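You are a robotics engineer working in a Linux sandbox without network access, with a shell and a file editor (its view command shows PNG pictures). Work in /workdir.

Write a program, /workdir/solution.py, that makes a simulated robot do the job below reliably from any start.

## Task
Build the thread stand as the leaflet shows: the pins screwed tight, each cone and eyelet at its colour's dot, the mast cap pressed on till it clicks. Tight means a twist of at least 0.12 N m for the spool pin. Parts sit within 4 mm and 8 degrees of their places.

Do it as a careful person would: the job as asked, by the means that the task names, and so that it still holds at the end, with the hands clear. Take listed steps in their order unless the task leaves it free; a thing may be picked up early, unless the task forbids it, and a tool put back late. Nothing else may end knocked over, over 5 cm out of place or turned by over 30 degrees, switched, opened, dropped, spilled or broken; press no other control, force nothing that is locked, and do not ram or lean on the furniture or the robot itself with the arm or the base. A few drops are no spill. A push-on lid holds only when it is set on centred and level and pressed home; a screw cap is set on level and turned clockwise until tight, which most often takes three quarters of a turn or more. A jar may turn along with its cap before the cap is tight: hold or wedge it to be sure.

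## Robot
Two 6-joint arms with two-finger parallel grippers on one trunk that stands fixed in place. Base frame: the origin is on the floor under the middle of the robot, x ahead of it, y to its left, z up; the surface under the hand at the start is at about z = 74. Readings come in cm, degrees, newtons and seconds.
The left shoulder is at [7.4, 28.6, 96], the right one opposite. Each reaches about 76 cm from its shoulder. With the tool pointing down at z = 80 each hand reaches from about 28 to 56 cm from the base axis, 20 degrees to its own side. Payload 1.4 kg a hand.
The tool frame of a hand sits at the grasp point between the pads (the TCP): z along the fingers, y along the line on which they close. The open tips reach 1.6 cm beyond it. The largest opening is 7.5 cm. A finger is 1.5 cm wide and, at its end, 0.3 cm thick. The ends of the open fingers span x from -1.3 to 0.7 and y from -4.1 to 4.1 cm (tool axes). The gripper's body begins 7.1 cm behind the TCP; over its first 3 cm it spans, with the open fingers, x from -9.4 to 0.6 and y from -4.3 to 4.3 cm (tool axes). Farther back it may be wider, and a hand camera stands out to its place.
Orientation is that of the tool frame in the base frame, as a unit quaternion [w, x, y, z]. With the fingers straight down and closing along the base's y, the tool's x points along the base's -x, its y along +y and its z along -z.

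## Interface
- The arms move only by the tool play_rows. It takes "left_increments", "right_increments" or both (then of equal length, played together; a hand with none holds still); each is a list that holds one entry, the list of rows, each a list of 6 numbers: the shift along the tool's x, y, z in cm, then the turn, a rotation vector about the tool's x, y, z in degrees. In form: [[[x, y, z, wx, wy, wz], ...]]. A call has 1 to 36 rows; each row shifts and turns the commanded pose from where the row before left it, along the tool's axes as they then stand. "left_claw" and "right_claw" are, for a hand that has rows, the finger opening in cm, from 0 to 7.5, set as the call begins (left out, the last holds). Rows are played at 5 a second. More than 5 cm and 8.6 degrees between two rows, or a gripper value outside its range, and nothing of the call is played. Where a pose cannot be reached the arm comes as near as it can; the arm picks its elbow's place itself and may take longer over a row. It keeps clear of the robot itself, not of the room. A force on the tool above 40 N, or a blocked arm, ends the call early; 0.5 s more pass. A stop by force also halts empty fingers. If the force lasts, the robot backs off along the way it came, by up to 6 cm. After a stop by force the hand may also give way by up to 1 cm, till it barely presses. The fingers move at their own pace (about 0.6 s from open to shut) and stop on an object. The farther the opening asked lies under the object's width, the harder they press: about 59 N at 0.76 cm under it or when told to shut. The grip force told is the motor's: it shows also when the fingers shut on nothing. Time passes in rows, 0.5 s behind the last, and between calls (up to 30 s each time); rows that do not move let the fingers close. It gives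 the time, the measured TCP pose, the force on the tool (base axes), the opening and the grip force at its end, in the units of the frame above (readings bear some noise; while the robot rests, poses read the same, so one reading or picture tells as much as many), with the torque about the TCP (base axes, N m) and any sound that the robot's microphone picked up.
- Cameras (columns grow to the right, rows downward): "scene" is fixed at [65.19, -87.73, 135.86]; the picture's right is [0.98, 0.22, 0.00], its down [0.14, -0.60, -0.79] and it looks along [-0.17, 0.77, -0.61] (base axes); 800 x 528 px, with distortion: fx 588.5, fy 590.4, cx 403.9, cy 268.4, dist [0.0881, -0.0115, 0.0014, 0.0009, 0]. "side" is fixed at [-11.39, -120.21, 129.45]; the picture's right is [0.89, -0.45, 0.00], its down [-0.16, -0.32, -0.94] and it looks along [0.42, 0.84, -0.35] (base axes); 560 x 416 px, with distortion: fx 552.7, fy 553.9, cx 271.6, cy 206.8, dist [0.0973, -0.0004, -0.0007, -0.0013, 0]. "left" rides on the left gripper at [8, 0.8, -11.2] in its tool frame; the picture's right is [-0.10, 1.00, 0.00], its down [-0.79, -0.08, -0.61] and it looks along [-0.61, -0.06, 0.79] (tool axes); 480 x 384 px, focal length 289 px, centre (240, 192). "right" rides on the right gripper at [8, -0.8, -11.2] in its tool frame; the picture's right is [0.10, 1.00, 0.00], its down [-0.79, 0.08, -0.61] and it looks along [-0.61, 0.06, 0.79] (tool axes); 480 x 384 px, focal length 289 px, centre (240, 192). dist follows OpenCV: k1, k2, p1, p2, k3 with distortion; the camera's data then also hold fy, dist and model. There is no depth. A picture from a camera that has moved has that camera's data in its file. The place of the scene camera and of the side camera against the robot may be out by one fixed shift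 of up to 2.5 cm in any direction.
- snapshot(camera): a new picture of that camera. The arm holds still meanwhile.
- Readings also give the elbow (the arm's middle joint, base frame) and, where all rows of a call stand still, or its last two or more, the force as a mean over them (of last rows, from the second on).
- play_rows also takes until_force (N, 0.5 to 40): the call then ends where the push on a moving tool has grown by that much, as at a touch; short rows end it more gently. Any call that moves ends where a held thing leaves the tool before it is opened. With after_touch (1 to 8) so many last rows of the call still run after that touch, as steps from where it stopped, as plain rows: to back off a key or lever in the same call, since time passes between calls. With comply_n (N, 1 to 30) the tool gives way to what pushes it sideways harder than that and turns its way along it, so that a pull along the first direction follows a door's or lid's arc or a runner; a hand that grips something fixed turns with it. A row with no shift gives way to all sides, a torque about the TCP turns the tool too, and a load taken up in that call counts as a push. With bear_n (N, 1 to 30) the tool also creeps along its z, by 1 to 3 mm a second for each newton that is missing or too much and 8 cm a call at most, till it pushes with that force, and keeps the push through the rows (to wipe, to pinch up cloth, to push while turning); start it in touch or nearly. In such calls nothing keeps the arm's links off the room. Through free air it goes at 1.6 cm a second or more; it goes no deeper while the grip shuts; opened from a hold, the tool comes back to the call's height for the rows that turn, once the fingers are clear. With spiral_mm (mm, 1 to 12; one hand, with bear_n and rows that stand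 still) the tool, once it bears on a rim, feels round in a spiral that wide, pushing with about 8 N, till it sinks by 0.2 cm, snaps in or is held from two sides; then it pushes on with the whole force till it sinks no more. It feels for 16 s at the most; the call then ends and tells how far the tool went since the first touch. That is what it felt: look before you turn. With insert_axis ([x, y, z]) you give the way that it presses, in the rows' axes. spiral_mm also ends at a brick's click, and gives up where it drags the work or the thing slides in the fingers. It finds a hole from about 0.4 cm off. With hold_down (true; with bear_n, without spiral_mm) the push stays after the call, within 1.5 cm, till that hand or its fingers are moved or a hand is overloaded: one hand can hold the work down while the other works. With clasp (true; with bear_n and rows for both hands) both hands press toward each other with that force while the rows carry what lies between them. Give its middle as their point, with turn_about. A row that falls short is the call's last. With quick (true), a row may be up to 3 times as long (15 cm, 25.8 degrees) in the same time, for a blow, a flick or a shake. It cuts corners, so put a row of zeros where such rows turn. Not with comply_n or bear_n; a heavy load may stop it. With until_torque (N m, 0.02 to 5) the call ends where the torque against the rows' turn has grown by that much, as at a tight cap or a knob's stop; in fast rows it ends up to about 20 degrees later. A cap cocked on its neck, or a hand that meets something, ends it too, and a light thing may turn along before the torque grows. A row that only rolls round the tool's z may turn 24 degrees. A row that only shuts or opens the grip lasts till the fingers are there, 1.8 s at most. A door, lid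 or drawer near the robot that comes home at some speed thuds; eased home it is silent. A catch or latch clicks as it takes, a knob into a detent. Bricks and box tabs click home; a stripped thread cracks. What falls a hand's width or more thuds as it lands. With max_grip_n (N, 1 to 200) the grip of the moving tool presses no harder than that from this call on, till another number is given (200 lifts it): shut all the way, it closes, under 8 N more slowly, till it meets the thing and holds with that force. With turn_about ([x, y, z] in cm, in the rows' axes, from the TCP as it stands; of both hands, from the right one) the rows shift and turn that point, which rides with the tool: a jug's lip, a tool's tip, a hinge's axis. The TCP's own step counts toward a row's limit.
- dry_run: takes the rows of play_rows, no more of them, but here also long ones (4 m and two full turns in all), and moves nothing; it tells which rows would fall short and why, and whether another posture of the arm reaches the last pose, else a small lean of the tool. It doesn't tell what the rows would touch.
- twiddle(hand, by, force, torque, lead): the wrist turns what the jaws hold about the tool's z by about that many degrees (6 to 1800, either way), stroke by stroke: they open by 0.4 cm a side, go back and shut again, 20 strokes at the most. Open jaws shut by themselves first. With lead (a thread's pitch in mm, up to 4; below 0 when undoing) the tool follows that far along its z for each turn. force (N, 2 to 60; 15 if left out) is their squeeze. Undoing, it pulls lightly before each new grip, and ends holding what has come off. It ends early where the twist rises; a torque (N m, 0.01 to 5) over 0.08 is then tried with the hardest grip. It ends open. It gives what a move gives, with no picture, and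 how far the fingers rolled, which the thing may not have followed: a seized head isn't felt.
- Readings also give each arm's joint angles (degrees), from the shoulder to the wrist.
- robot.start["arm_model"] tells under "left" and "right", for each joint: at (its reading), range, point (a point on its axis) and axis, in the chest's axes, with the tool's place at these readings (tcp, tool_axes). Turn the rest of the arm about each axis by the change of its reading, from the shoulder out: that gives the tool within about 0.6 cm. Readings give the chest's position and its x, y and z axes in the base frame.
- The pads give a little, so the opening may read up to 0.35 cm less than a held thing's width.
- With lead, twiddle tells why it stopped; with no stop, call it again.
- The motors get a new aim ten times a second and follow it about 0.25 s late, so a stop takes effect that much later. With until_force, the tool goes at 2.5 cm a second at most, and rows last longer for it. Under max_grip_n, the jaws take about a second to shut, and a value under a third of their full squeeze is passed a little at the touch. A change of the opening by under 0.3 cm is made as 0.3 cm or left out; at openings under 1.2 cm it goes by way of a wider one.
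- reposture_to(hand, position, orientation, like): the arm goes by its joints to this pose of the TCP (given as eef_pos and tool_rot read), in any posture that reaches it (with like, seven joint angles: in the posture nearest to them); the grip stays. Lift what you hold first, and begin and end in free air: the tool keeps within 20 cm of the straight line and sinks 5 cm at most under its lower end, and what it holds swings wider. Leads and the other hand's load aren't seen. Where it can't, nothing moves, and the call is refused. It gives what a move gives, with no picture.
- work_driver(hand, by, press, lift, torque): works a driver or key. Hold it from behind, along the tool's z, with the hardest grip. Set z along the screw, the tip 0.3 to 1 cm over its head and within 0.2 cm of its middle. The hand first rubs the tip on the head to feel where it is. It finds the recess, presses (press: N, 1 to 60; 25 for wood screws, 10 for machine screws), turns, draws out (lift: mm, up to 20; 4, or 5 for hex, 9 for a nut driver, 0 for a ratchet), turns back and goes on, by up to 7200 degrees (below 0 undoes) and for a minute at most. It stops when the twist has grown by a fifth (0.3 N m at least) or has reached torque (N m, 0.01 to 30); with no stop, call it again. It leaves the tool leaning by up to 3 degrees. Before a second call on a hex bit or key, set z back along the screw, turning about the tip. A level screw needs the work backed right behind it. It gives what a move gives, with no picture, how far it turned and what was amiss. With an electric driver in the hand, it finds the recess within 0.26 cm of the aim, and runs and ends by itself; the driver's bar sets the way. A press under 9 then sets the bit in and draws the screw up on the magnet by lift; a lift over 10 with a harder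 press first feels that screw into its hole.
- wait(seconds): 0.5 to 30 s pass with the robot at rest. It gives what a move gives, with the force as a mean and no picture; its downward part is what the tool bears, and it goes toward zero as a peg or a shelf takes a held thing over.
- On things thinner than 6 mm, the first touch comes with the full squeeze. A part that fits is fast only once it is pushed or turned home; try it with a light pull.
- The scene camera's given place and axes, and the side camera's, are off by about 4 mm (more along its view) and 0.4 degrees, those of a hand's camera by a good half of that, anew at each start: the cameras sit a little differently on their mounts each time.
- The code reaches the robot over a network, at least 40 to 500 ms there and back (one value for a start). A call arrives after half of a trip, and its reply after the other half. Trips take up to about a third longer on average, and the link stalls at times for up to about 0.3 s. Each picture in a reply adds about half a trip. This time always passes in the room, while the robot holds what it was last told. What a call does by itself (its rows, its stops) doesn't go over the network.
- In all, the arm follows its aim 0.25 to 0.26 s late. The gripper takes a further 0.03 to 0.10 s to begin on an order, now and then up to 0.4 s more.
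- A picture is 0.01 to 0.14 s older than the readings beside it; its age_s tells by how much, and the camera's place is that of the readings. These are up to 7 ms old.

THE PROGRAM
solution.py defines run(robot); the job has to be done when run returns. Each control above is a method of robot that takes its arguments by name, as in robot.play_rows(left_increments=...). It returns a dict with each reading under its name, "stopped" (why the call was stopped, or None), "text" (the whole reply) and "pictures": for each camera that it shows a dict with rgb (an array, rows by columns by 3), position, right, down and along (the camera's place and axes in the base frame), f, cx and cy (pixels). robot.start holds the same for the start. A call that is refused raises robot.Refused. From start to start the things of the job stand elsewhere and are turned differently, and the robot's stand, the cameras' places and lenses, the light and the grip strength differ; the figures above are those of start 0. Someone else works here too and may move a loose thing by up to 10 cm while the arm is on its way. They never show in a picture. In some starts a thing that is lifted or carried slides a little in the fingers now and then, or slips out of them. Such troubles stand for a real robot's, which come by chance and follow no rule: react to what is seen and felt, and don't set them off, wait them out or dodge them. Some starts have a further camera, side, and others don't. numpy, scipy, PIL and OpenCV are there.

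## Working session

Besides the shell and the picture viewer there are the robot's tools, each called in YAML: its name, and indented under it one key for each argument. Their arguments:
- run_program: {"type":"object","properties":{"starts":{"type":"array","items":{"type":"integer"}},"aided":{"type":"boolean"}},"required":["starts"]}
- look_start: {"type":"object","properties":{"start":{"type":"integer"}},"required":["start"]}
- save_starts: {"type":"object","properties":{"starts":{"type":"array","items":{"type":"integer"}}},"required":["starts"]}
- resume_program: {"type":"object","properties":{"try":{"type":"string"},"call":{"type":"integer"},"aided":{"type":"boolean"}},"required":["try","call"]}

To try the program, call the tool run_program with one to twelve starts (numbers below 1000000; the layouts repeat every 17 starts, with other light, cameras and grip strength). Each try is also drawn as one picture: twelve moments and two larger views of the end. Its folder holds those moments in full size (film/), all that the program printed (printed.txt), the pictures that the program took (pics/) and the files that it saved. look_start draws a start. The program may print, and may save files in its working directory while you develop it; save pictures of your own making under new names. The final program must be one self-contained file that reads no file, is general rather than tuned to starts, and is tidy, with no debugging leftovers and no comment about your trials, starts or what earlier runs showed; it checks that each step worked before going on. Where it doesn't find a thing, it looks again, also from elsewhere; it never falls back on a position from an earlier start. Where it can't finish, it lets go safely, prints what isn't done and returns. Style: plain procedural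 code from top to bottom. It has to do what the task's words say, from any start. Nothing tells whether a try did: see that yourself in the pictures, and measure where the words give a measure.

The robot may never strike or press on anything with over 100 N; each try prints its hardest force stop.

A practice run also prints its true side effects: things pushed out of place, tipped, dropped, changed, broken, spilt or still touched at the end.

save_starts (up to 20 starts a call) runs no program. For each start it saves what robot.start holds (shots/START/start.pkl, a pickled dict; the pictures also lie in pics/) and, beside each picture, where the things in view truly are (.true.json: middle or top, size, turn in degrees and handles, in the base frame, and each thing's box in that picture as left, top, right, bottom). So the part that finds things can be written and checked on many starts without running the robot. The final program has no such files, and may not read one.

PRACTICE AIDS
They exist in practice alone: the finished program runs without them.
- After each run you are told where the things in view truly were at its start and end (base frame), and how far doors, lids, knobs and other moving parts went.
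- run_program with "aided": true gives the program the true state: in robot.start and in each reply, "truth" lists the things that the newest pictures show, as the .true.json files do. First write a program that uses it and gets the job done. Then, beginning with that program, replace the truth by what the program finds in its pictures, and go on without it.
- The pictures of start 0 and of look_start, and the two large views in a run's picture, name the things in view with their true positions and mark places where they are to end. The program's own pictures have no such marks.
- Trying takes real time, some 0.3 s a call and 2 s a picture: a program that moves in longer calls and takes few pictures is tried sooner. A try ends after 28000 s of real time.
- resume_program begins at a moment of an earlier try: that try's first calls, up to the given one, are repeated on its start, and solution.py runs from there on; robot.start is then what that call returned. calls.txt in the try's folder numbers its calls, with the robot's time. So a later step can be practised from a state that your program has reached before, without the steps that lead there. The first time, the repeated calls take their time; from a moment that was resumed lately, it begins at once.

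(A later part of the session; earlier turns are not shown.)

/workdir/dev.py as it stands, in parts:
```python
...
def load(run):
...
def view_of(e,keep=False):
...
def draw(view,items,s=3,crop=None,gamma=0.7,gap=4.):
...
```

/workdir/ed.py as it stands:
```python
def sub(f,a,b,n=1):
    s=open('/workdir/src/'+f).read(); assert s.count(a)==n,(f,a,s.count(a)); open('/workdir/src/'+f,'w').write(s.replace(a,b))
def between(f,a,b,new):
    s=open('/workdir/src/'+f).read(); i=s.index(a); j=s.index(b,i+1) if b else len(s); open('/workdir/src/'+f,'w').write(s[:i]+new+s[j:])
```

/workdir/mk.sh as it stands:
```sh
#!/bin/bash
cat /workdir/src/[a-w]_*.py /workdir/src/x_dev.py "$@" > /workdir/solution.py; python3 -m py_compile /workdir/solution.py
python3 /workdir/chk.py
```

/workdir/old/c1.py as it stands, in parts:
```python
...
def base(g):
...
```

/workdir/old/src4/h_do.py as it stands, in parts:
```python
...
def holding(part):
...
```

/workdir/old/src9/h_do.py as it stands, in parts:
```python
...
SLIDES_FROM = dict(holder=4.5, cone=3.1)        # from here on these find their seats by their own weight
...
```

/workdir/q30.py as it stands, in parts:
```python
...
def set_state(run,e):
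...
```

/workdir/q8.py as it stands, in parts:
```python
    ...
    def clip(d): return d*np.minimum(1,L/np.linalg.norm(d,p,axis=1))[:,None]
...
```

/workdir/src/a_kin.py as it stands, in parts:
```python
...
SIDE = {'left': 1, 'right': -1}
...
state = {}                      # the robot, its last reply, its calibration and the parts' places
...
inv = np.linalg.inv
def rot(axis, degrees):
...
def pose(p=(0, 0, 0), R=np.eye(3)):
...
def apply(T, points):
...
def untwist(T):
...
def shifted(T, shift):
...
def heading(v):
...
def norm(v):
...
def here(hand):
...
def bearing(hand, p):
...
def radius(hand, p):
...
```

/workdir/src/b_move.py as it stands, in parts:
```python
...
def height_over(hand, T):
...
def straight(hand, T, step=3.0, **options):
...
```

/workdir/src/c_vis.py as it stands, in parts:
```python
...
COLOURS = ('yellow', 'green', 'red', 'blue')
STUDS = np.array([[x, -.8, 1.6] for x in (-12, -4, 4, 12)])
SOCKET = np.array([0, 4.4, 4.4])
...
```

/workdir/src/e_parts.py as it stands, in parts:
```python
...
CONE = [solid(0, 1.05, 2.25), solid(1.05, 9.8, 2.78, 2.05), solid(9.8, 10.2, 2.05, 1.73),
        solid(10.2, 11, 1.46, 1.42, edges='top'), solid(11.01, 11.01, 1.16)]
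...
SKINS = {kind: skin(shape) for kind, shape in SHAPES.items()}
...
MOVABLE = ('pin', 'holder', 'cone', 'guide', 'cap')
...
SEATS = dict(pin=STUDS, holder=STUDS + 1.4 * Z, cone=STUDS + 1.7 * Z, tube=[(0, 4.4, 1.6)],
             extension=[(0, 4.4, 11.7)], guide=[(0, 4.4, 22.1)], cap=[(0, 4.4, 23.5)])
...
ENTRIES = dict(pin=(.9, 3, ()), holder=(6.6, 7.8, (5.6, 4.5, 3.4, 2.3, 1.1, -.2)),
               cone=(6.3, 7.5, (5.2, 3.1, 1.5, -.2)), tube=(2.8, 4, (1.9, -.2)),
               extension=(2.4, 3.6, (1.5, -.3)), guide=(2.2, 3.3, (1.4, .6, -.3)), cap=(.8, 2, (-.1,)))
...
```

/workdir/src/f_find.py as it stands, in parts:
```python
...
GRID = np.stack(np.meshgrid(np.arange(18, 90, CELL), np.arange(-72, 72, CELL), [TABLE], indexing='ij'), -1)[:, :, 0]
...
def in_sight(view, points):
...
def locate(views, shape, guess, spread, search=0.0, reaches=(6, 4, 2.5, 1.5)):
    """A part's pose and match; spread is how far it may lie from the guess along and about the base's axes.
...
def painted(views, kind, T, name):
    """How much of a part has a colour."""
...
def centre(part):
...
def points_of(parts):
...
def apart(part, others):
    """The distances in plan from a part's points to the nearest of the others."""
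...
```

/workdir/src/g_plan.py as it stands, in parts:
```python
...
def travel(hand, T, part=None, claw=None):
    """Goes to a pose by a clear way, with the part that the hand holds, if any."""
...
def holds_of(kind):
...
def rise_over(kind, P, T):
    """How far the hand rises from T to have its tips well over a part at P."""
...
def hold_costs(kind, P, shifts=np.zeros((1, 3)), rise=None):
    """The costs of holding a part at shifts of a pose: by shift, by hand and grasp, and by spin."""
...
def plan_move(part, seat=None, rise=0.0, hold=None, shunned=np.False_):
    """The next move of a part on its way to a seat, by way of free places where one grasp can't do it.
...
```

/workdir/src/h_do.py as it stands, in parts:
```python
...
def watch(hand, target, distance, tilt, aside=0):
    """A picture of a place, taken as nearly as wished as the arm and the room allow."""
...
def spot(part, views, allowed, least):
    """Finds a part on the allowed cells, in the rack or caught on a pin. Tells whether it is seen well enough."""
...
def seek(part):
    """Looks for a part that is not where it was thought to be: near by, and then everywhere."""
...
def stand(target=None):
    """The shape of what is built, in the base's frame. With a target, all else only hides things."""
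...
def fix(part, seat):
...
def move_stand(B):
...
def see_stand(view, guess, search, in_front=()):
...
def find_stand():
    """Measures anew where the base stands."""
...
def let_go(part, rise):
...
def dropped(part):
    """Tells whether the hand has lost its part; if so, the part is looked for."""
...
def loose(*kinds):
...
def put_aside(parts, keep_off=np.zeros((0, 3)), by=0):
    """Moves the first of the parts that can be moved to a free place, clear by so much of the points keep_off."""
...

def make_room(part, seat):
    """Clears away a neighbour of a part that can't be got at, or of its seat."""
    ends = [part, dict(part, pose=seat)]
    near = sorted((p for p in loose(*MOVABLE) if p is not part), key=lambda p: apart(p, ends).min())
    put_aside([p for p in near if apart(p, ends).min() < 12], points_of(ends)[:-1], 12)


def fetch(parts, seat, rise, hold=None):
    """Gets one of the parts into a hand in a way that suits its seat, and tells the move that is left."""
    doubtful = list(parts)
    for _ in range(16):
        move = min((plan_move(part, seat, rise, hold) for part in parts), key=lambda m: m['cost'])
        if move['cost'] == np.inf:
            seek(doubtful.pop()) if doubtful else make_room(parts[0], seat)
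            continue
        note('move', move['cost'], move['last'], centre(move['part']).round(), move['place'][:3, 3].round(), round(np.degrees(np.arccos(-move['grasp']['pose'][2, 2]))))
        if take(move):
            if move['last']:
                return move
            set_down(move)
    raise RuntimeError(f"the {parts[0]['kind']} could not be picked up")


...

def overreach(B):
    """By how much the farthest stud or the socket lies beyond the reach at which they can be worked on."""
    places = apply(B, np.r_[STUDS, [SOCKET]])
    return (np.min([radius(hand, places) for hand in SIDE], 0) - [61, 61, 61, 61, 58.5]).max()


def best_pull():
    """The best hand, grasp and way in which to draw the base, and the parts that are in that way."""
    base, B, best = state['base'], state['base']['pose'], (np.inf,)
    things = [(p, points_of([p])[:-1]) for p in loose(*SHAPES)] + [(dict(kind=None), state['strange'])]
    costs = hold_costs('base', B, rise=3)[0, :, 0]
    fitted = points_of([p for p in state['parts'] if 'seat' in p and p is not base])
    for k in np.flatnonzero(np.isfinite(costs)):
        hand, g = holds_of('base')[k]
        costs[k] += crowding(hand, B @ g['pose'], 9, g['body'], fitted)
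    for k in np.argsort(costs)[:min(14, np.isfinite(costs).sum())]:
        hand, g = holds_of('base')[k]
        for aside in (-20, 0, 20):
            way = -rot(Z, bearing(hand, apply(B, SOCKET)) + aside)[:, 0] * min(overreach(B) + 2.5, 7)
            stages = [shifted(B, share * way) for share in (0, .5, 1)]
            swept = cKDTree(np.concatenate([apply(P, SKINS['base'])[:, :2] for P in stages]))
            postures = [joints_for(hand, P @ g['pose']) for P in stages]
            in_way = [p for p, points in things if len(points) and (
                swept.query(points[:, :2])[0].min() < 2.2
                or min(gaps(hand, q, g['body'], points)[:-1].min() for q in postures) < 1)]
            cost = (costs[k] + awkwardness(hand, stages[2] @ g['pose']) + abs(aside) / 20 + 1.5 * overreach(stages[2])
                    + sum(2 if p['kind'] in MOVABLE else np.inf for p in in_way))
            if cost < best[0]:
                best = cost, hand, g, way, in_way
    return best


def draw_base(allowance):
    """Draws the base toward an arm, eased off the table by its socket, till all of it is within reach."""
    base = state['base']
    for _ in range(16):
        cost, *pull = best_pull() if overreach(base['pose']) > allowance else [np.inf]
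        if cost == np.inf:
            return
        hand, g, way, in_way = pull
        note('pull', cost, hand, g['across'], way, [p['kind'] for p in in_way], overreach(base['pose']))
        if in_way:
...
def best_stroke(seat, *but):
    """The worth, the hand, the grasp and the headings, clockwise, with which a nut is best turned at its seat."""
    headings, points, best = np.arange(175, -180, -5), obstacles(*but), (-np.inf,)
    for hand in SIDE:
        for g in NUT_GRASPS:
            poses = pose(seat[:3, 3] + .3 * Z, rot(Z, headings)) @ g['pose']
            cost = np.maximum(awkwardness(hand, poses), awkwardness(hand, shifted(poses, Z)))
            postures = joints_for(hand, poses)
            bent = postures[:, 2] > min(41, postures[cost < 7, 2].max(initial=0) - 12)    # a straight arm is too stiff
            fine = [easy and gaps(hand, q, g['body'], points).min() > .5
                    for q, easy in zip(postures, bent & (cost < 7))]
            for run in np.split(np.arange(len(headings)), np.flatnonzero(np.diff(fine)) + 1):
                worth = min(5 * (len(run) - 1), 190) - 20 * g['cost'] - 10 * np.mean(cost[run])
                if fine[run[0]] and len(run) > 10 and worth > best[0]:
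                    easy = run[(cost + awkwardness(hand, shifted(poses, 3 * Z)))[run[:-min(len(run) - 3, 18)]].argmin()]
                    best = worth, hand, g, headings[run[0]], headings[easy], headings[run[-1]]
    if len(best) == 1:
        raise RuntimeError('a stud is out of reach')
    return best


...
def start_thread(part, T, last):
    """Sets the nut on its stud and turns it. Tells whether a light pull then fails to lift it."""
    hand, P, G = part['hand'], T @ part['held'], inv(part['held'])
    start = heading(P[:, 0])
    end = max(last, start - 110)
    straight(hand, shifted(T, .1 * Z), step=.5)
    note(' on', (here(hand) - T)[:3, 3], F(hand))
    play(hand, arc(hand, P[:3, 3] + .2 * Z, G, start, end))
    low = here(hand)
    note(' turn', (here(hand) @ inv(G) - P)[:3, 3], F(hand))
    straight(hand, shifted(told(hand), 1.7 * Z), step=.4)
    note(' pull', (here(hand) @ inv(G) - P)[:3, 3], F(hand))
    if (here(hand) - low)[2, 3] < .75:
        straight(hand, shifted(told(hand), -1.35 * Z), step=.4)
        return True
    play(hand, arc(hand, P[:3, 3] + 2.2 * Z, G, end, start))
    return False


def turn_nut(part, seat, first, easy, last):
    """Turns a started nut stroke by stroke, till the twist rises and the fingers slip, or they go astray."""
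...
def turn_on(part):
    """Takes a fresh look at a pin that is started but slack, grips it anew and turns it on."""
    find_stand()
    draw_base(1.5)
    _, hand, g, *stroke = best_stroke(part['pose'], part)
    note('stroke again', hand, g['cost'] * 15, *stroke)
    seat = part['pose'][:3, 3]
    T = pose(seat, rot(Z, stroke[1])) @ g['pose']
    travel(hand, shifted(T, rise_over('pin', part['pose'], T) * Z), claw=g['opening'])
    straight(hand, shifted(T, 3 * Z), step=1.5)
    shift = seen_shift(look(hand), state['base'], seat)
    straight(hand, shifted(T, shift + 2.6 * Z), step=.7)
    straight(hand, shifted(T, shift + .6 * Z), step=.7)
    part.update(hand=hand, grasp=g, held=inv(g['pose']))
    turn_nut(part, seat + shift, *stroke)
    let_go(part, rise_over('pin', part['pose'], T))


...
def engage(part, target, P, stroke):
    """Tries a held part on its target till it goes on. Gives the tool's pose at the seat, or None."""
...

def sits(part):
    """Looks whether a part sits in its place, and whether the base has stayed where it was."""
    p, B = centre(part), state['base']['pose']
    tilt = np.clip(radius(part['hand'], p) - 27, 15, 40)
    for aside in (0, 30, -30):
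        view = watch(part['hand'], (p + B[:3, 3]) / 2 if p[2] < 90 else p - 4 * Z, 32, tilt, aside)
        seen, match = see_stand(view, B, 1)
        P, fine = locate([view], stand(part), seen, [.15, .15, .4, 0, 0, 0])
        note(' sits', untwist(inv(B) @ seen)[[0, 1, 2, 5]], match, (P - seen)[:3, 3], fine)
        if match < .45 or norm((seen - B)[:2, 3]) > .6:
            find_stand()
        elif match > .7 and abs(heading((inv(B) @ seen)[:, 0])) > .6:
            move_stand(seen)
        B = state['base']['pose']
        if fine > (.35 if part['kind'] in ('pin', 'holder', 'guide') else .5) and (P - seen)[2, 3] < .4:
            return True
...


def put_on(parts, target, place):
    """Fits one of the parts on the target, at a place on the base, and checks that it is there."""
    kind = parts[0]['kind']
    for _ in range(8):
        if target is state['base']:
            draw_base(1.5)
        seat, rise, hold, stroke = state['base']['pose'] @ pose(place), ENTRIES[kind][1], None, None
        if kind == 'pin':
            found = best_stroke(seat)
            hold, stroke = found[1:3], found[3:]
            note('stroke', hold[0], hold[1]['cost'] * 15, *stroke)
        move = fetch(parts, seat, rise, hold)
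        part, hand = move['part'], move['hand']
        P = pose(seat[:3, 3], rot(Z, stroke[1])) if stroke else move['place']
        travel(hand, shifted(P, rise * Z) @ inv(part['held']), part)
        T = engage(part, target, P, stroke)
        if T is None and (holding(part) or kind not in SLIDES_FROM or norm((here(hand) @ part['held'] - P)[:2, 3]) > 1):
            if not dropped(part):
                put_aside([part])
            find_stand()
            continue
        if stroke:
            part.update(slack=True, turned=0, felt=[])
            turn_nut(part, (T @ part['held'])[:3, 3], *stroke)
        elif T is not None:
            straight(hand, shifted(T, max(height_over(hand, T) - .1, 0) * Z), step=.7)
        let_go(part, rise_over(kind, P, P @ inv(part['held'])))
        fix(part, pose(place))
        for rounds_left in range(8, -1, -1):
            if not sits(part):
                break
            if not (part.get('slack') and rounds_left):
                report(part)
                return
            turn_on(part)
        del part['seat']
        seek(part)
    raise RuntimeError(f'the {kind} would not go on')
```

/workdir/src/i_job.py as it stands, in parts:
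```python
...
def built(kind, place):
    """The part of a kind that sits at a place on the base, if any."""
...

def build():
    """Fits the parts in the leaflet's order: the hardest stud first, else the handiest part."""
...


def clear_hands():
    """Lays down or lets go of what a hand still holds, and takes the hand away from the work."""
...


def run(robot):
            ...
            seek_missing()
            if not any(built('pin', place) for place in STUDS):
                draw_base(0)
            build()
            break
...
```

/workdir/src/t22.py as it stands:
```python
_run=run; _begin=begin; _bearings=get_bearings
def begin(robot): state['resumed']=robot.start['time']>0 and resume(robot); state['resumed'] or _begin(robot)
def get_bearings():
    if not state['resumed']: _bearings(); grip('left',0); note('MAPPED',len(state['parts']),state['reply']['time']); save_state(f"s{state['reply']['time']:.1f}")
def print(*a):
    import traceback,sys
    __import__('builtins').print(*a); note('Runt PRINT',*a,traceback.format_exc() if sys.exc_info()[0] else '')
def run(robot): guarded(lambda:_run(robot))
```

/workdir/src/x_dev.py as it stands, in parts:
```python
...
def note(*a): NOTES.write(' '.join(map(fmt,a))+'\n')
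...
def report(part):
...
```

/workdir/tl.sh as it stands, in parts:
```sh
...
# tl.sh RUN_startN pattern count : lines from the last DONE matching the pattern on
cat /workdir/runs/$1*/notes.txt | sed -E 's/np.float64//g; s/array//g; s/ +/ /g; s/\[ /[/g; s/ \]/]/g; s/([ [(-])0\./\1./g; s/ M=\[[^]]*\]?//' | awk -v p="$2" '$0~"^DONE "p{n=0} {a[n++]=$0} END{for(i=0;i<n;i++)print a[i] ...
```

```bash
cd /workdir && grep -v "^  File\|^    [a-z~^_]\|Traceback\|^ *[~^]" runs/048_start101/notes.txt | sed -E 's/np.float64//g; s/array//g; s/ +/ /g; s/\[ /[/g; s/ \]/]/g; s/([ [(-])0\./\1./g; s/ M=\[[^]]*\]?//' | awk '/^ felt/{n=length($0); print substr($0,1,40) " ... " substr($0,n-85); next} /^ \[[0-9]+ /{split($0,w," "); printf "%s ", w[1] "]"; next} {print}' | cut -c1-150 | awk 'NR>91' | head -24; echo; grep -h "^ pull \[\|^ turn \[\|^ felt" runs/038*/notes.txt runs/046*/notes.txt runs/048*/notes.txt | sed -E 's/\[ */[/; s/ +/ /g' | awk '/^ turn/{split($0,a,/[][]/); split(a[2],b," "); t=b[3]} /^ pull/{if(p)print p; split($0,a,/[][]/); split(a[2],b," "); split(a[4],f," "); p=sprintf("%.2f/%d",b[3]-t,f[3])} END{print p}' | sort -n | tr '\n' ' ' | fold -w 200
```

```text
[63]  held [-.12 -.03 -.06 .09 .61 -.01] .47
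 target [.16 -.14 .11] .90 [.16 -.14 .12] .99
[64]  held [-.22 -.02 1.2 .44 7.52 .18] .63
 target [.18 -.22 .08] .90 [.19 -.22 .09] .98
 on [-.92 -.03 .83] F=[-6 0 7] w=2.06 g=34
 turn [-1.06 1.08 .75] F=[-2 -4 14] w=2.06 g=33
 pull [-.94 .27 1.4] F=[0 1 -4] w=2.06 g=33
 felt 0 [. . .] [] F=[-2 0 0] w=0.0 g=53 ...  felt 0 [. . .] [] F=[-2 0 0] w=0.0 g=53
 sits [.22 .09 .06 .29] .77 [-.01 -.02 -.01] .03
 sits [.18 .08 . .19] .77 [.01 -.05 -.02] .10
 sits [.24 .17 . .25] .77 [-. -. -.01] .07
spot pin [([40.0, -29.5, 79.5], 1.0, .39), ([42.8, -31.1, 76.4], -.1, .21), ([41.5, -32.0, 75.6], -.3, .2)]
RuntimeError: a stud is out of reach

stand [([.22, .11, .04, -.03, -.03, .11], .88), ([.26, .17, .01, -.06, .13, .26], .83)]
RuntimeError: a stud is out of reach

stand [([-.02, -.0, .06, -.0, -.04, -.09], .87), ([-.01, .03, .0, -.06, .04, .02], .82)]
RuntimeError: a stud is out of reach

Runt PRINT Not done: 1 x pin, 4 x holder, 4 x cone, 1 x tube, 1 x extension, 1 x guide, 1 x cap, a pin is not felt to be tight 

0.29/-10 0.30/-12 0.30/-14 0.30/-15 0.30/-15 0.30/-16 0.32/-15 0.32/-16 0.33/-15 0.34/-10 0.34/-11 0.34/-14 0.34/-15 0.35/-13 0.35/-14 0.35/-15 0.35/-9 0.36/-12 0.36/-14 0.36/-14 0.36/-15 0.36/-16 0.3
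7/-13 0.37/-15 0.38/-14 0.38/-14 0.38/-14 0.38/-16 0.39/-13 0.39/-14 0.39/-14 0.39/-15 0.39/-16 0.39/-17 0.40/-11 0.40/-14 0.40/-14 0.40/-14 0.40/-15 0.40/-16 0.40/-16 0.40/-16 0.41/-10 0.41/-14 0.41/
-14 0.41/-15 0.41/-16 0.41/-18 0.42/-14 0.42/-14 0.42/-14 0.42/-15 0.42/-15 0.42/-16 0.43/-10 0.43/-13 0.43/-13 0.43/-14 0.43/-16 0.44/-13 0.44/-13 0.44/-15 0.45/-12 0.45/-13 0.45/-16 0.45/-16 0.45/-2
0 0.46/-15 0.46/-15 0.47/-14 0.47/-14 0.47/-16 0.48/-12 0.48/-13 0.48/-15 0.48/-16 0.48/-17 0.48/-17 0.49/-20 0.50/-12 0.50/-15 0.51/-14 0.51/-16 0.52/-15 0.53/-24 0.55/-14 0.56/-14 0.61/-13 0.61/-15 
0.61/-16 0.62/-14 0.63/-12 0.63/-13 0.64/-14 0.65/-4 0.69/-17 0.80/-18 0.87/-1 1.08/-2 1.19/-20 1.24/-1 
```

```bash
cd /workdir && cat > q33.py <<'E'
from q30 import *
def last(run):
    f=sorted(glob.glob(f'runs/{run}/s*.pkl'),key=lambda f:float(f.split('/s')[-1][:-4])); st=pickle.load(open(f[-1],'rb')); state.update(st); state['base']=state['parts'][0]; state['lays']={}
if __name__=='__main__':
  for run in sorted(glob.glob('runs/04[68]_start*'))+sorted(glob.glob('runs/038_start*')):
    run=run[5:]; last(run); B=state['base']['pose']; s=apply(B,SOCKET); out=f"{run[-3:]} yaw {heading(B[:,0]):5.0f} r {min(radius(h,s) for h in SIDE):.1f} "
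    h=min(SIDE,key=lambda h:radius(h,s)); u=rot(Z,bearing(h,s))[:,0]; D=np.arange(-4,12.1,.5)
    for k in('tube','extension','guide','cap'):
        c=hold_costs(k,B@pose(SEATS[k][0]),np.outer(D,u),ENTRIES[k][1])
        if k=='cap': c=c[:,[g['cost']<2 for _,g in holds_of(k)]]
        c=c.min((1,2)); out+=f" {k[:3]} {c[8]:5.1f} room {D[np.isfinite(c)].max(initial=-9):4.1f}"
    print(out)
E
python3 q33.py; grep -n "spot\|aside\|^stand" runs/048_start106/notes.txt | cut -c1-140 | head
```

```text
t76 yaw    76 r 45.6  tub   1.0 room 12.0 ext   1.3 room 12.0 gui   1.6 room 12.0 cap   0.7 room 12.0
t77 yaw   -90 r 54.7  tub   1.4 room 12.0 ext   1.4 room 12.0 gui   1.8 room  5.5 cap   1.0 room  6.5
t78 yaw   -95 r 53.7  tub   1.5 room 12.0 ext   1.5 room 12.0 gui   1.9 room  5.0 cap   1.0 room  7.0
t79 yaw   -86 r 55.0  tub   1.4 room 12.0 ext   1.4 room 12.0 gui   1.7 room  5.5 cap   1.0 room  6.0
t80 yaw  -153 r 47.0  tub   0.2 room 12.0 ext   0.2 room 12.0 gui   0.7 room 11.5 cap   0.7 room 12.0
t81 yaw   -88 r 54.2  tub   1.4 room 12.0 ext   1.4 room 12.0 gui   1.7 room  5.5 cap   1.0 room  6.5
t82 yaw    87 r 47.3  tub   1.1 room 12.0 ext   1.4 room 12.0 gui   1.5 room 11.5 cap   0.7 room 12.0
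t83 yaw   -91 r 54.4  tub   1.2 room 12.0 ext   1.6 room 12.0 gui   2.1 room 11.0 cap   1.0 room 12.0
101 yaw  -105 r 45.3  tub   0.8 room 12.0 ext   1.1 room 12.0 gui   1.5 room 12.0 cap   0.6 room 12.0
102 yaw    77 r 46.3  tub   0.8 room 12.0 ext   1.1 room 12.0 gui   1.6 room 11.0 cap   0.7 room 12.0
103 yaw   104 r 49.0  tub   1.2 room 12.0 ext   1.2 room 12.0 gui   1.4 room 12.0 cap   0.7 room 12.0
104 yaw   -80 r 57.2  tub   1.4 room 12.0 ext   1.4 room 12.0 gui   1.8 room  3.5 cap   1.1 room  4.0
105 yaw   -82 r 56.1  tub   1.4 room 12.0 ext   1.3 room 12.0 gui   1.7 room  4.5 cap   1.1 room  4.5
106 yaw   -79 r 57.9  tub   1.8 room 12.0 ext   1.9 room 12.0 gui   inf room -1.0 cap   1.4 room  3.0
107 yaw   -86 r 56.7  tub   1.6 room 12.0 ext   1.6 room 12.0 gui   2.2 room  2.5 cap   1.3 room  4.0
108 yaw   -90 r 57.3  tub   1.5 room 12.0 ext   1.5 room 12.0 gui   2.0 room  2.5 cap   1.2 room  4.0
t51 yaw    78 r 46.5  tub   0.8 room 12.0 ext   1.1 room 12.0 gui   1.6 room 11.0 cap   0.7 room 12.0
t52 yaw   103 r 49.2  tub   1.2 room 12.0 ext   1.2 room 12.0 gui   1.4 room 12.0 cap   0.8 room 12.0
t53 yaw   -81 r 57.3  tub   1.4 room 12.0 ext   1.4 room 12.0 gui   1.8 room  3.5 cap   1.1 room  4.0
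t54 yaw   -81 r 55.9  tub   1.4 room 12.0 ext   1.3 room 12.0 gui   1.7 room  4.5 cap   1.1 room  5.0
t55 yaw   -82 r 57.6  tub   1.9 room 12.0 ext   1.9 room 12.0 gui   inf room -0.5 cap   1.4 room  3.0
t56 yaw   -85 r 56.0  tub   1.5 room 12.0 ext   1.5 room 12.0 gui   2.1 room  3.5 cap   1.2 room  4.5
t57 yaw   -90 r 57.8  tub   1.6 room 12.0 ext   1.6 room 12.0 gui   2.2 room  2.0 cap   1.2 room  3.5
t58 yaw   -89 r 52.3  tub   1.4 room 12.0 ext   1.4 room 12.0 gui   1.8 room  7.0 cap   1.0 room  8.5
44:stand [([0.42, 1.3, -0.01, -0.05, -0.01, 4.86], 0.92), ([0.55, 1.07, 0.0, -0.27, 0.01, 4.82], 0.92)]
45:stand [([-0.03, 0.1, -0.03, -0.07, -0.0, -0.02], 0.87), ([-0.09, 0.06, 0.01, -0.19, 0.04, 0.15], 0.89)]
202:spot guide [([36.9, -13.7, 74.7], 1.0, 0.58)]
203:aside cap 5.37 [ 42.74 -21.63  74.72] [ 44. -45.  74.]
223:    put_aside([p for p in near if apart(p, ends).min() < 12], points_of(ends)[:-1], 12)
225:  File "solution.py", line 1574, in put_aside
229:stand [([0.2, 0.11, 0.0, -0.01, 0.01, -0.51], 0.82), ([0.17, 0.05, -0.02, -0.1, 0.04, -0.35], 0.8)]
230:spot guide [([36.9, -13.7, 74.7], 1.0, 0.57)]
244:    put_aside([p for p in near if apart(p, ends).min() < 12], points_of(ends)[:-1], 12)
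246:  File "solution.py", line 1574, in put_aside
```

```bash
cd /workdir && cp -r src old/src10 && python3 - <<'E'
from ed import *
between('h_do.py','def overreach(B)','def best_pull','''def overreach(B):
    """By how much a stud or the guide's seat lies beyond the reach at which it can be worked on with ease."""
    seat, shifts = B @ pose(SEATS['guide'][0]), np.arange(-12, 8, .5)
    outward = rot(Z, bearing(min(SIDE, key=lambda hand: radius(hand, seat[:3, 3])), seat[:3, 3]))[:, 0]
    reached = np.isfinite(hold_costs('guide', seat, np.outer(shifts, outward), ENTRIES['guide'][1]).min((1, 2)))
    return max(np.min([radius(hand, apply(B, STUDS)) for hand in SIDE], 0).max() - 61,
               3.5 - shifts[reached].max(initial=-12))


''')
sub('h_do.py',"    costs = hold_costs('base', B, rise=3)[0, :, 0]\n","    costs, length = hold_costs('base', B, rise=3)[0, :, 0], min(overreach(B) + 2.5, 7)\n")
sub('h_do.py',"[:, 0] * min(overreach(B) + 2.5, 7)","[:, 0] * length")
sub('h_do.py','''    if len(best) == 1:
        raise RuntimeError('a stud is out of reach')
    return best
''','''    return best


def free_stroke(seat, *but):
    """The best hand, grasp and headings for a nut, once the loose parts that hinder all of them are put aside."""
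    for _ in range(4):
        _, *stroke = best_stroke(seat, *but)
        if stroke:
            return stroke
        clear_round([dict(kind='pin', pose=seat)])
    raise RuntimeError('a stud is out of reach')
''')
between('h_do.py','def make_room','def fetch','''def clear_round(parts):
    """Puts aside the nearest neighbour of some parts that can't be got at."""
    near = sorted((p for p in loose(*MOVABLE) if p is not parts[0]), key=lambda p: apart(p, parts).min())
    put_aside([p for p in near if apart(p, parts).min() < 12], points_of(parts)[:-1], 12)


''')
sub('h_do.py',"make_room(parts[0], seat)","clear_round([parts[0], dict(parts[0], pose=seat)])")
sub('h_do.py',"    _, hand, g, *stroke = best_stroke(part['pose'], part)\n","    hand, g, *stroke = free_stroke(part['pose'], part)\n")
sub('h_do.py','''    if (here(hand) - low)[2, 3] < .75:
''','''    if (here(hand) - low)[2, 3] + .045 * state['reply'][hand + '_wrist_force'][2] < .38:    # it pulls back
''')
between('h_do.py','def sits(part)',None,'''def put_on(parts, target, place):
    """Tries to fit one of the parts on the target, at a place on the base."""
    kind = parts[0]['kind']
    seat, rise, hold, stroke = state['base']['pose'] @ pose(place), ENTRIES[kind][1], None, None
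    if kind == 'pin':
        found = free_stroke(seat)
        hold, stroke = found[:2], found[2:]
        note('stroke', hold[0], hold[1]['cost'] * 15, *stroke)
    move = fetch(parts, seat, rise, hold)
    part, hand = move['part'], move['hand']
    P = pose(seat[:3, 3], rot(Z, stroke[1])) if stroke else move['place']
    travel(hand, shifted(P, rise * Z) @ inv(part['held']), part)
    T = engage(part, target, P, stroke)
    if T is None and (holding(part) or kind not in SLIDES_FROM or norm((here(hand) @ part['held'] - P)[:2, 3]) > 1):
        if not dropped(part):
            put_aside([part])
        find_stand()
        return
    if stroke:
        part.update(slack=True, turned=0, felt=[])
        turn_nut(part, (T @ part['held'])[:3, 3], *stroke)
    elif T is not None:
        straight(hand, shifted(T, max(height_over(hand, T) - .1, 0) * Z), step=.7)
    let_go(part, rise_over(kind, P, P @ inv(part['held'])))
    fix(part, pose(place))
    for rounds_left in range(8, -1, -1) if stroke else []:
        if not sits(part, []):
            return recover(part)
        if not (part['slack'] and rounds_left):
            break
        turn_on(part)


# ---------------------------------------------------------------- checking

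def in_place(part, view, B):
    """Whether a picture that has the base at B shows a part in its seat."""
    kind, seat = part['kind'], B @ part['seat']
    P, match = locate([view], stand(part), B, [.15, .15, .4, 0, 0, 0])
    note('  in', kind, in_sight(view, [apply(seat, SKINS[kind])]).mean(), match, (P - B)[2, 3])
    return (in_sight(view, [apply(seat, SKINS[kind])]).mean() > .5 and abs(P - B)[2, 3] < .4
            and match > (.35 if kind in ('pin', 'holder', 'guide') else .5)
            and (kind != 'cone' or painted([view], kind, seat, part['colour']) > .3))


def sits(part, sights):
    """Whether a part sits in its place. Where the sights don't show that, more are added to them.

    Each new one also tells whether the base has stayed where it was.
    """
    if any(in_place(part, *sight) for sight in sights):
        return True
    for aside in (0, 30, -30):
        p, B = centre(part), state['base']['pose']
        view = watch(part['hand'], (p + B[:3, 3]) / 2 if p[2] < 90 else p - 4 * Z, 32,
                     np.clip(radius(part['hand'], p) - 27, 15, 40), aside)
        seen, match = see_stand(view, B, 1)
        note(' sits', untwist(inv(B) @ seen)[[0, 1, 2, 5]], match)
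        if match < .45 or norm((seen - B)[:2, 3]) > .6:
            find_stand()
        elif match > .7 and abs(heading((inv(B) @ seen)[:, 0])) > .6:
            move_stand(seen)
        sights.append((view, seen))
        if in_place(part, view, seen):
            return True
    return False


def recover(part):
    """Finds a part that is not in its seat."""
    note('MISSING', part['kind'], part.get('colour'))
    del part['seat']
    part['slack'] = False
    seek(part)


def check_stand():
    """Looks whether the uppermost part at each place is in its seat, and finds those that are not."""
    sights = []
    for place in np.r_[[SOCKET], STUDS]:
        for kind in reversed(list(SEATS)[1:]):
            part = built(kind, place)
            if part and sits(part, sights):
                break
            if part:
                recover(part)
''')
between('i_job.py','def build():','def clear_hands','''def next_job():
    """The parts, their target and its place that the leaflet has next: the hardest stud, else the handiest part."""
    B = state['base']['pose']
    for kind, under in dict(pin=None, holder='pin', cone='pin', tube=None, extension='tube', guide='extension',
                            cap='extension').items():
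        jobs = [([p for p in loose(kind) if p.get('colour', colour) == colour],
                 built(under, place) or state['base'], place)
                for colour, place in zip(COLOURS, SEATS[kind]) if not built(kind, place)]
        if kind == 'pin':
            jobs.sort(key=lambda job: best_stroke(B @ pose(job[2]))[0])
        if kind == 'cone':
            jobs.sort(key=lambda job: plan_move(job[0][0], B @ pose(job[2]), ENTRIES[kind][1])['cost'])
        if jobs:
            return jobs[0]


def build():
    """Fits the parts one by one, and looks after each whether all that is built still holds."""
    for _ in range(40):
        if not built('tube', SOCKET):
            draw_base(1.5 if any(built('pin', place) for place in STUDS) else 0)
        job = next_job()
        if not job:
            return
        put_on(*job)
        check_stand()
        report(job[0][0])
    raise RuntimeError('a part would not go on or stay on')


''')
sub('i_job.py','''            if not any(built('pin', place) for place in STUDS):
                draw_base(0)
''','')
E
python3 fin.py; ./mk.sh src/t22.py
cat > q34.py <<'E'
from q30 import *
import dev
rows=[]
for run in [os.path.basename(d) for p in sys.argv[1:] for d in sorted(glob.glob(f'runs/{p}'))]:
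    L=load(run)
    for i,e in enumerate(L):
        if e['tag']!='watch' or not any(p['kind']=='holder' and 'seat' in p for p in e['parts']): continue
        set_state(run,e); v=view_of(e,True); B,m=see_stand(v,state['base']['pose'],1)
        for place in np.r_[[SOCKET],STUDS]:
            p=next((built(k,place) for k in reversed(list(SEATS)[1:]) if built(k,place)),None)
            if not p: continue
            k=p['kind']; seat=B@p['seat']; P,f=locate([v],stand(p),B,[.15,.15,.4,0,0,0])
            rows.append((run[-3:],i,k,p.get('colour',''),in_sight(v,[apply(seat,SKINS[k])]).mean(),f,(P-B)[2,3],painted([v],k,seat,p['colour']) if k=='cone' else 1,m))
pickle.dump(rows,open('v/sits.pkl','wb'))
for k in list(SEATS)[1:]:
    A=np.array([r[4:] for r in rows if r[2]==k and r[4]>.5]); n=sum(r[2]==k for r in rows)
    print(k,n,len(A),'match',np.percentile(A[:,1],[2,10,50]).round(2),'dz',np.percentile(abs(A[:,2]),[50,98]).round(2),'paint',np.percentile(A[:,3],[2,10,50]).round(2))
for r in rows:
    if r[4]>.5 and (r[5]<(.55 if r[2] not in('holder','guide') else .4) or abs(r[6])>.3 or r[7]<.35): print(r[:4],np.round(r[4:],2))
E
python3 q34.py '048_start10[2-8]' '046_start7[6-9]' 2>&1 | tail -45
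```

```text
undefined: {}
unused: ['run']
lines 2052 long []
undefined: {}
unused: []
holder 334 207 match [0.71 0.75 0.8 ] dz [0.03 0.08] paint [1. 1. 1.]
cone 483 309 match [0.25 0.75 0.85] dz [0.02 0.1 ] paint [0.4  0.79 0.93]
tube 22 12 match [0.6  0.69 0.9 ] dz [0.   0.07] paint [1. 1. 1.]
extension 23 11 match [0.81 0.81 0.96] dz [0.03 0.08] paint [1. 1. 1.]
guide 10 10 match [0.48 0.51 0.69] dz [0.03 0.05] paint [1. 1. 1.]
cap 10 10 match [0.9  0.91 0.98] dz [0.01 0.04] paint [1. 1. 1.]
('107', 102, 'cone', 'red') [1.   0.12 0.09 0.   0.68]
('107', 106, 'cone', 'red') [ 0.62  0.12 -0.15  0.    0.76]
('107', 107, 'cone', 'red') [ 0.51  0.1  -0.06  0.    0.74]
('107', 108, 'cone', 'red') [ 1.    0.18 -0.07  0.    0.72]
('108', 103, 'cone', 'green') [ 0.93  0.09 -0.06  0.76  0.72]
('108', 106, 'cone', 'green') [ 0.62  0.03 -0.    0.92  0.68]
('108', 109, 'cone', 'green') [ 0.53  0.06 -0.05  0.91  0.7 ]
```

```bash
cd /workdir && python3 - <<'E'
from ed import *
sub('i_job.py','''    for _ in range(40):
        if not built('tube', SOCKET):''','''    for _ in range(40):
        check_stand()
        if not built('tube', SOCKET):''')
sub('i_job.py','''        put_on(*job)
        check_stand()
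''','''        put_on(*job)
''')
E
./mk.sh src/t22.py
cat > q35.py <<'E'
from q30 import *
import dev
dev.note=lambda *a:print(*map(dev.fmt,a))
run='048_start108'; L=load(run); set_state(run,L[104]); V=[view_of(L[i],True) for i in(103,106,109)]
p=next(p for p in state['parts'] if p.get('colour')=='green'); seat=p['pose'].copy(); del p['seat']
print(spot(p,V,norm((GRID-centre(p))[...,:2])<14,.28),centre(p),np.degrees(np.arccos(p['pose'][2,2])),heading(p['pose'][:3,2]),p['pose'][:3,3])
m=plan_move(p,seat,7.5); print(m['cost'],m.get('last'),m.get('hand'), m['cost']<99 and (m['grasp']['pose'][2,2],heading((p['pose']@m['turn']@m['grasp']['pose'])[:3,2])))
cv2.imwrite('v/a.png',np.hstack([draw(v,[(CONE,inv(v['eye'])@p['pose'])],s=1.2) for v in V]))
E
grep -n "def draw" -A8 dev.py | cut -c1-170; python3 q35.py 2>&1 | tail; grep -n " 1979.1 s" runs/048_start108/calls.txt;  grep -n " 1519.1 s" runs/048_start107/calls.txt
```

```text
undefined: {}
unused: []
19:def draw(view,items,s=3,crop=None,gamma=0.7,gap=4.):
20-    im=(255*(view['rgb'][:,:,::-1]/255.)**gamma).astype(np.uint8); im=cv2.resize(im,None,fx=s,fy=s,interpolation=cv2.INTER_CUBIC)
21-    for k,(shape,C) in enumerate(items):
22-        P,uv,n,K=marks(view,shape,C,gap=gap)
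23-        for u in uv: cv2.circle(im,tuple(np.round((u+.5)*s*16-8).astype(int)),int(5+3*s),[(255,0,255),(0,255,0),(255,255,0)][k%3],-1,cv2.LINE_AA,4)
24-    if crop: im=im[int(crop[1]*s):int(crop[3]*s),int(crop[0]*s):int(crop[2]*s)]
25-    return im
26-def around(view,C,p=(0,0,0),w=60,h=None):
27-    u=pixel(view,apply(C,p)); h=h or w; u=np.clip(u,[w,h],[480-w,384-h]); return (u[0]-w,u[1]-h,u[0]+w,u[1]+h)
  File "/workdir/q35.py", line 6, in <module>
    print(spot(p,V,norm((GRID-centre(p))[...,:2])<14,.28),centre(p),np.degrees(np.arccos(p['pose'][2,2])),heading(p['pose'][:3,2]),p['pose'][:3,3])
          ~~~~^^^^^^^^^^^^^^^^^^^^^^^^^^^^^^^^^^^^^^^^^^^
  File "/workdir/src/h_do.py", line 115, in spot
    note('spot', kind, [(centre(p).round(1).tolist(), round(float(p['pose'][2, 2]), 1), round(float(p['score']), 2)) for p in sorted(found, key=lambda p: -p['score'])[:3]])
    ~~~~^^^^^^^^^^^^^^^^^^^^^^^^^^^^^^^^^^^^^^^^^^^^^^^^^^^^^^^^^^^^^^^^^^^^^^^^^^^^^^^^^^^^^^^^^^^^^^^^^^^^^^^^^^^^^^^^^^^^^^^^^^^^^^^^^^^^^^^^^^^^^^^^^^^^^^^^^^^^^^^^^^^^
  File "/workdir/q35.py", line 3, in <lambda>
    dev.note=lambda *a:print(*map(dev.fmt,a))
                                  ^^^^^^^
AttributeError: module 'dev' has no attribute 'fmt'. Did you mean: 'fit'?
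1056:1056 1979.1 s play_rows
937:937 1519.1 s play_rows
```

```bash
cd /workdir && sed -i 's/print(\*map(dev.fmt,a))/print(*a)/' q35.py && python3 q35.py 2>&1 | tail
```

```text
spot cone [([53.3, -2.1, 85.6], 1.0, 0.42), ([61.1, 2.6, 76.4], -0.1, 0.22), ([62.8, 5.1, 76.4], -0.1, 0.21)]
True [53.29 -2.09 85.59] 14.793676702407142 89.67078436491786 [53.28 -3.49 80.28]
2.464984893798828 True right (np.float64(-0.7071067811865475), np.float64(26.38018547341193))
```

View /workdir/v/a.png

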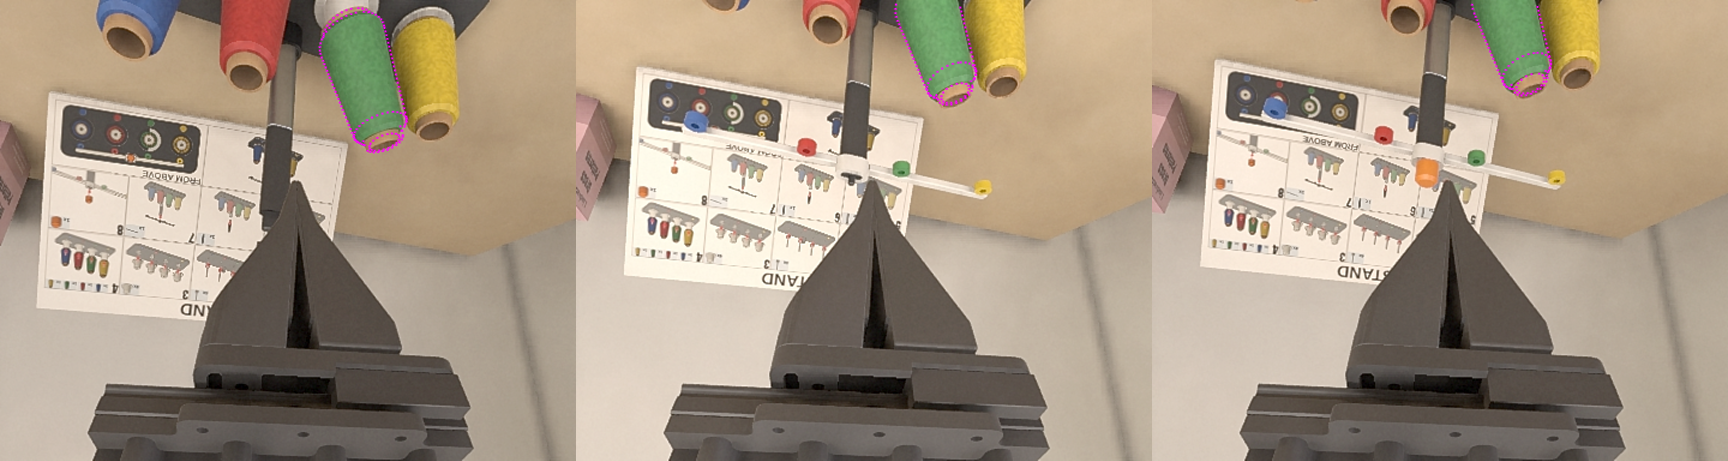

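resume_program:
  try: "048_start108"
  call: 1056

```text
start 108: the program ran to its end; ended at 2201 s after 109 calls; force stops 0; side effects: none; picture: runs/049_start108/film.png
truly, at the start (base frame, cm): thread stand base middle [59.7, -6.9, 76.2], turned -91.0 degrees; cone holder middle [78.5, 24.8, 76.2], turned 115.0 degrees; thread cone middle [59.1, -29.2, 79.5], turned -6.0 degrees; cone holder middle [45.0, 6.8, 76.2], turned 82.0 degrees; thread cone middle [53.3, -47.2, 79.5], turned -7.0 degrees; cone holder middle [55.9, 37.8, 76.2], turned -115.0 degrees; thread cone middle [69.5, -32.5, 79.5], turned -94.0 degrees; cone holder middle [43.7, 44.1, 76.2], turned -53.0 degrees; thread cone middle [51.5, -30.0, 79.5], turned -175.0 degrees; mast tube middle [42.2, -32.5, 81.0], turned -80.0 degrees; mast extension middle [43.3, -38.8, 81.1], turned -80.0 degrees; thread guide middle [40.1, -11.7, 74.7], turned -75.0 degrees; spool pin middle [55.3, 18.2, 74.7], turned -6.0 degrees; spool pin middle [48.1, 25.1, 74.7], turned -90.0 degrees; spool pin middle [38.5, 20.5, 74.7], turned -19.0 degrees; spool pin middle [36.0, 29.9, 74.7], turned -87.0 degrees
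truly, at the end (base frame, cm): thread stand base middle [54.2, -7.7, 76.2], turned -90.0 degrees; cone holder middle [53.5, -19.7, 79.2], turned 68.0 degrees; thread cone middle [53.6, 4.3, 82.8], turned 23.0 degrees; cone holder middle [53.5, -11.7, 79.2], turned 85.0 degrees; thread cone middle [53.5, -3.6, 82.8], turned -12.0 degrees; cone holder middle [53.5, -3.7, 79.2], turned 178.0 degrees; thread cone middle [53.6, -11.8, 82.8], turned -95.0 degrees; cone holder middle [53.5, 4.3, 79.2], turned -98.0 degrees; thread cone middle [53.6, -19.7, 82.8], turned -149.0 degrees; mast tube middle [58.6, -7.7, 81.8], turned -90.0 degrees; mast extension middle [58.7, -7.7, 92.0], turned -90.0 degrees; thread guide middle [58.2, -7.7, 96.8], turned -90.0 degrees; spool pin middle [53.4, -11.7, 79.6], turned 130.0 degrees; spool pin middle [53.4, -3.7, 79.6], turned 179.0 degrees; spool pin middle [53.4, -19.7, 79.6], turned -179.0 degrees; spool pin middle [53.5, 4.3, 79.6], turned -118.0 degrees
The thread stand is built.
```

resume_program:
  try: "048_start107"
  call: 937

```text
start 107: the program ran to its end; ended at 1882 s after 226 calls; force stops 4, the hardest at 64 N; side effects: none; picture: runs/050_start107/film.png
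truly, at the start (base frame, cm): thread stand base middle [56.0, -3.0, 76.2], turned -87.0 degrees; cone holder middle [42.8, 34.5, 76.2], turned -78.0 degrees; thread cone middle [73.6, -44.8, 79.5], turned 18.0 degrees; cone holder middle [53.2, 25.4, 76.2], turned 106.0 degrees; thread cone middle [60.1, -38.3, 79.5], turned 73.0 degrees; cone holder middle [69.4, 6.7, 76.2], turned -133.0 degrees; thread cone middle [61.0, -27.9, 79.5], turned 44.0 degrees; cone holder middle [67.5, 42.2, 76.2], turned -126.0 degrees; thread cone middle [48.0, -29.1, 79.5], turned 53.0 degrees; mast tube middle [37.6, -30.5, 81.0], turned -94.0 degrees; mast extension middle [37.2, -36.9, 81.1], turned -94.0 degrees; thread guide middle [39.8, -4.0, 74.7], turned -67.0 degrees; spool pin middle [40.6, 14.8, 74.7], turned 119.0 degrees; spool pin middle [44.1, 26.2, 78.0], turned -53.0 degrees; spool pin middle [38.3, 24.2, 74.7], turned 35.0 degrees; spool pin middle [51.2, 43.7, 74.7], turned 138.0 degrees
truly, at the end (base frame, cm): thread stand base middle [52.2, -4.7, 76.2], turned -86.0 degrees; cone holder middle [50.5, 7.3, 79.2], turned -106.0 degrees; thread cone middle [50.6, 7.3, 82.8], turned 51.0 degrees; cone holder middle [51.1, -0.7, 79.2], turned 66.0 degrees; thread cone middle [51.1, -0.7, 82.8], turned 122.0 degrees; cone holder middle [52.2, -16.8, 79.2], turned -129.0 degrees; thread cone middle [51.7, -8.7, 82.8], turned 116.0 degrees; cone holder middle [51.6, -8.7, 79.2], turned 179.0 degrees; thread cone middle [52.1, -16.8, 82.8], turned 88.0 degrees; mast tube middle [56.6, -4.4, 81.8], turned -86.0 degrees; mast extension middle [56.5, -4.4, 92.0], turned -86.0 degrees; thread guide middle [56.1, -4.5, 96.8], turned -85.0 degrees; spool pin middle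 [51.6, -8.7, 79.6], turned -173.0 degrees; spool pin middle [51.1, -0.8, 79.6], turned -53.0 degrees; spool pin middle [52.2, -16.7, 79.6], turned 121.0 degrees; spool pin middle [50.6, 7.2, 79.6], turned 150.0 degrees
The thread stand is built.
```

```bash
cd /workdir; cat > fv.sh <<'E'
#!/bin/bash
# fv.sh RUN_startN range : compact notes
grep -v "^  File\|^    [a-z~^_]\|Traceback\|^ *[~^]\|^  in \|^  press" /workdir/runs/$1*/notes.txt | sed -E 's/np.float64//g; s/array//g; s/ +/ /g; s/\[ /[/g; s/ \]/]/g; s/([ [(-])0\./\1./g; s/ M=\[[^]]*\]?//' | awk '/^ felt/{n=length($0); print substr($0,1,40) " ... " substr($0,n-85); next} /^ \[[0-9]+ /{split($0,w," "); printf "%s ", w[1] "]"; next} {print}' | cut -c1-${W:-150} | sed -n "${2:-1,40}p"
E
chmod +x fv.sh; ./fv.sh 049_start108 1,16; echo; W=190 ./fv.sh 050_start107 1,44
```

```text
stand [([.19, .0, -.02, -.61, .03, -.33], .8), ([.11, .05, -.07, -.48, .17, -.09], .7)]
 sits [.14 .12 -.04 -.1] .72
 sits [-.12 -.07 .02 .17] .76
 sits [-.07 -.05 -.01 .11] .73
 sits [-.03 -.06 -.03 .18] .74
MISSING cone green
spot cone [([54.1, -1.6, 84.6], .9, .43), ([65.5, 1.8, 76.4], -.1, .12), ([66.5, -2.6, 76.4], -.1, .12)]
move 4.63 True [54. -2. 85.] [53. -4. 77.] 55
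[9] take cone right 2 [-.42 .11 -.08 -. .] .40
 down [-.02 -.05 .22] F=[0 1 0] w=6.23 g=0
[10]  held [-.01 .03 -.33 -.65 1.92 .88] .32
 target [-.02 .13 .07] .91 [-.02 .13 .07] .00
DONE cone t=2086.9 real=1702 None
 sits [.05 .03 -.04 -.08] .74
 sits [.02 -.04 .03 -.29] .73
move 4.14 True [40. -12. 75.] [59. -8. 96.] 45

stand [([-.23, -.15, .08, .65, .08, .14], .7), ([-.34, -.2, .02, .31, -.23, -.23], .73)]
 sits [-.15 .01 .15 .32] .67
 sits [.02 -.02 .14 .12] .70
 sits [. -.04 .04 .25] .73
 sits [.02 -.11 .05 .01] .68
MISSING cone red
spot cone [([37.8, -9.6, 76.4], -.1, .31), ([37.9, -9.3, 76.4], -.1, .23), ([38.2, -7.5, 76.4], -.1, .14)]
move 18.05 False [38. -10. 76.] [54. -26. 77.] 70
[8] take cone right 1 [.38 -.02 -.27 -9.16 .77] .23
 !! 1570.20 {'stopped': 'stopped in row 1 (right hand): the force on the tool passed its limit at 64 N (the readings are from after the', 'stopped in row 1 (right hand)': 'the force on the t
 !! 1571.20 {'stopped': 'stopped in row 1 (right hand): the force on the tool passed its limit at 42 N (the readings are from after the', 'stopped in row 1 (right hand)': 'the force on the t
 !! 1572.20 {'stopped': 'stopped in row 1 (right hand): the force on the tool passed its limit at 52 N (the readings are from after the', 'stopped in row 1 (right hand)': 'the force on the t
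 !! 1573.50 {'stopped': 'stopped in row 4 (right hand): the force on the tool passed its limit at 56 N (the readings are from after the', 'stopped in row 4 (right hand)': 'the force on the t
 down [.03 -.75 3.66] F=[0 -1 13] w=6.58 g=0
DROPPED cone [34.82 -4.74 76.27] F=[3 -2 2] w=0.0 g=27
spot cone [([37.9, -8.3, 76.4], -.1, .16), ([33.6, -9.0, 76.4], -.1, .16), ([35.9, -8.5, 76.4], -.1, .16)]
spot cone [([33.5, -9.0, 76.4], -.1, .18), ([35.9, -8.5, 76.4], -.1, .18), ([38.5, -8.4, 76.4], -.1, .15)]
move 13.45 False [34. -9. 76.] [53. -32. 74.] 50
[27] take cone right 1 [-.07 -.05 .09 .76 -.06] .59
 down [.03 -.01 -.12] F=[0 0 3] w=6.62 g=0
[28]  held [.06 .04 .14 .41 -.23 .24] .98
 set [.14 -.25 .02] F=[-1 0 1] w=4.78 g=16
move 1.22 True [53. -32. 80.] [52. -9. 77.] 45
[30] take cone right 2 [.22 .1 -.04 . -.] .64
 down [-.05 -.11 -.12] F=[1 1 2] w=6.2 g=0
[31]  held [-.03 .01 .03 -.13 .6 .15] .90
 target [-.1 .09 .05] .86 [-.1 .09 .05] .00
DONE cone t=1707.7 real=1559 None
 sits [.05 .01 .06 .01] .75
move 3.50 True [37. -37. 81.] [57. -4. 86.] 45
[34] take extension right 2 [.06 .1 -.07 . .] .59
 down [. .1 .07] F=[0 0 3] w=4.2 g=0
[35]  held [.07 .01 -.01 -.17 -.14 .17] .90
 target [-.12 -.09 -.03] .83 [-.12 -.09 -.04] .82
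[36]  held [.01 . -. -.03 -.42 .01] .94
 target [-.07 -.09 -.03] .84 [-.07 -.09 -.04] .83
DONE extension t=1747.4 real=1611 None
 sits [-.04 -.28 .08 .05] .88
 sits [.03 -.05 .1 .15] .82
move 10.36 False [53. -45. 75.] [53. -45. 74.] 20
[39] take guide right 1 [.02 .21 -. . -.44] .62
 down [.08 .13 .19] F=[-1 -2 1] w=3.6 g=0
[40]  held [.19 .02 -.1 -.28 -.27 -.06] .92
 set [.14 -.08 .03] F=[2 0 1] w=1.73 g=41
```

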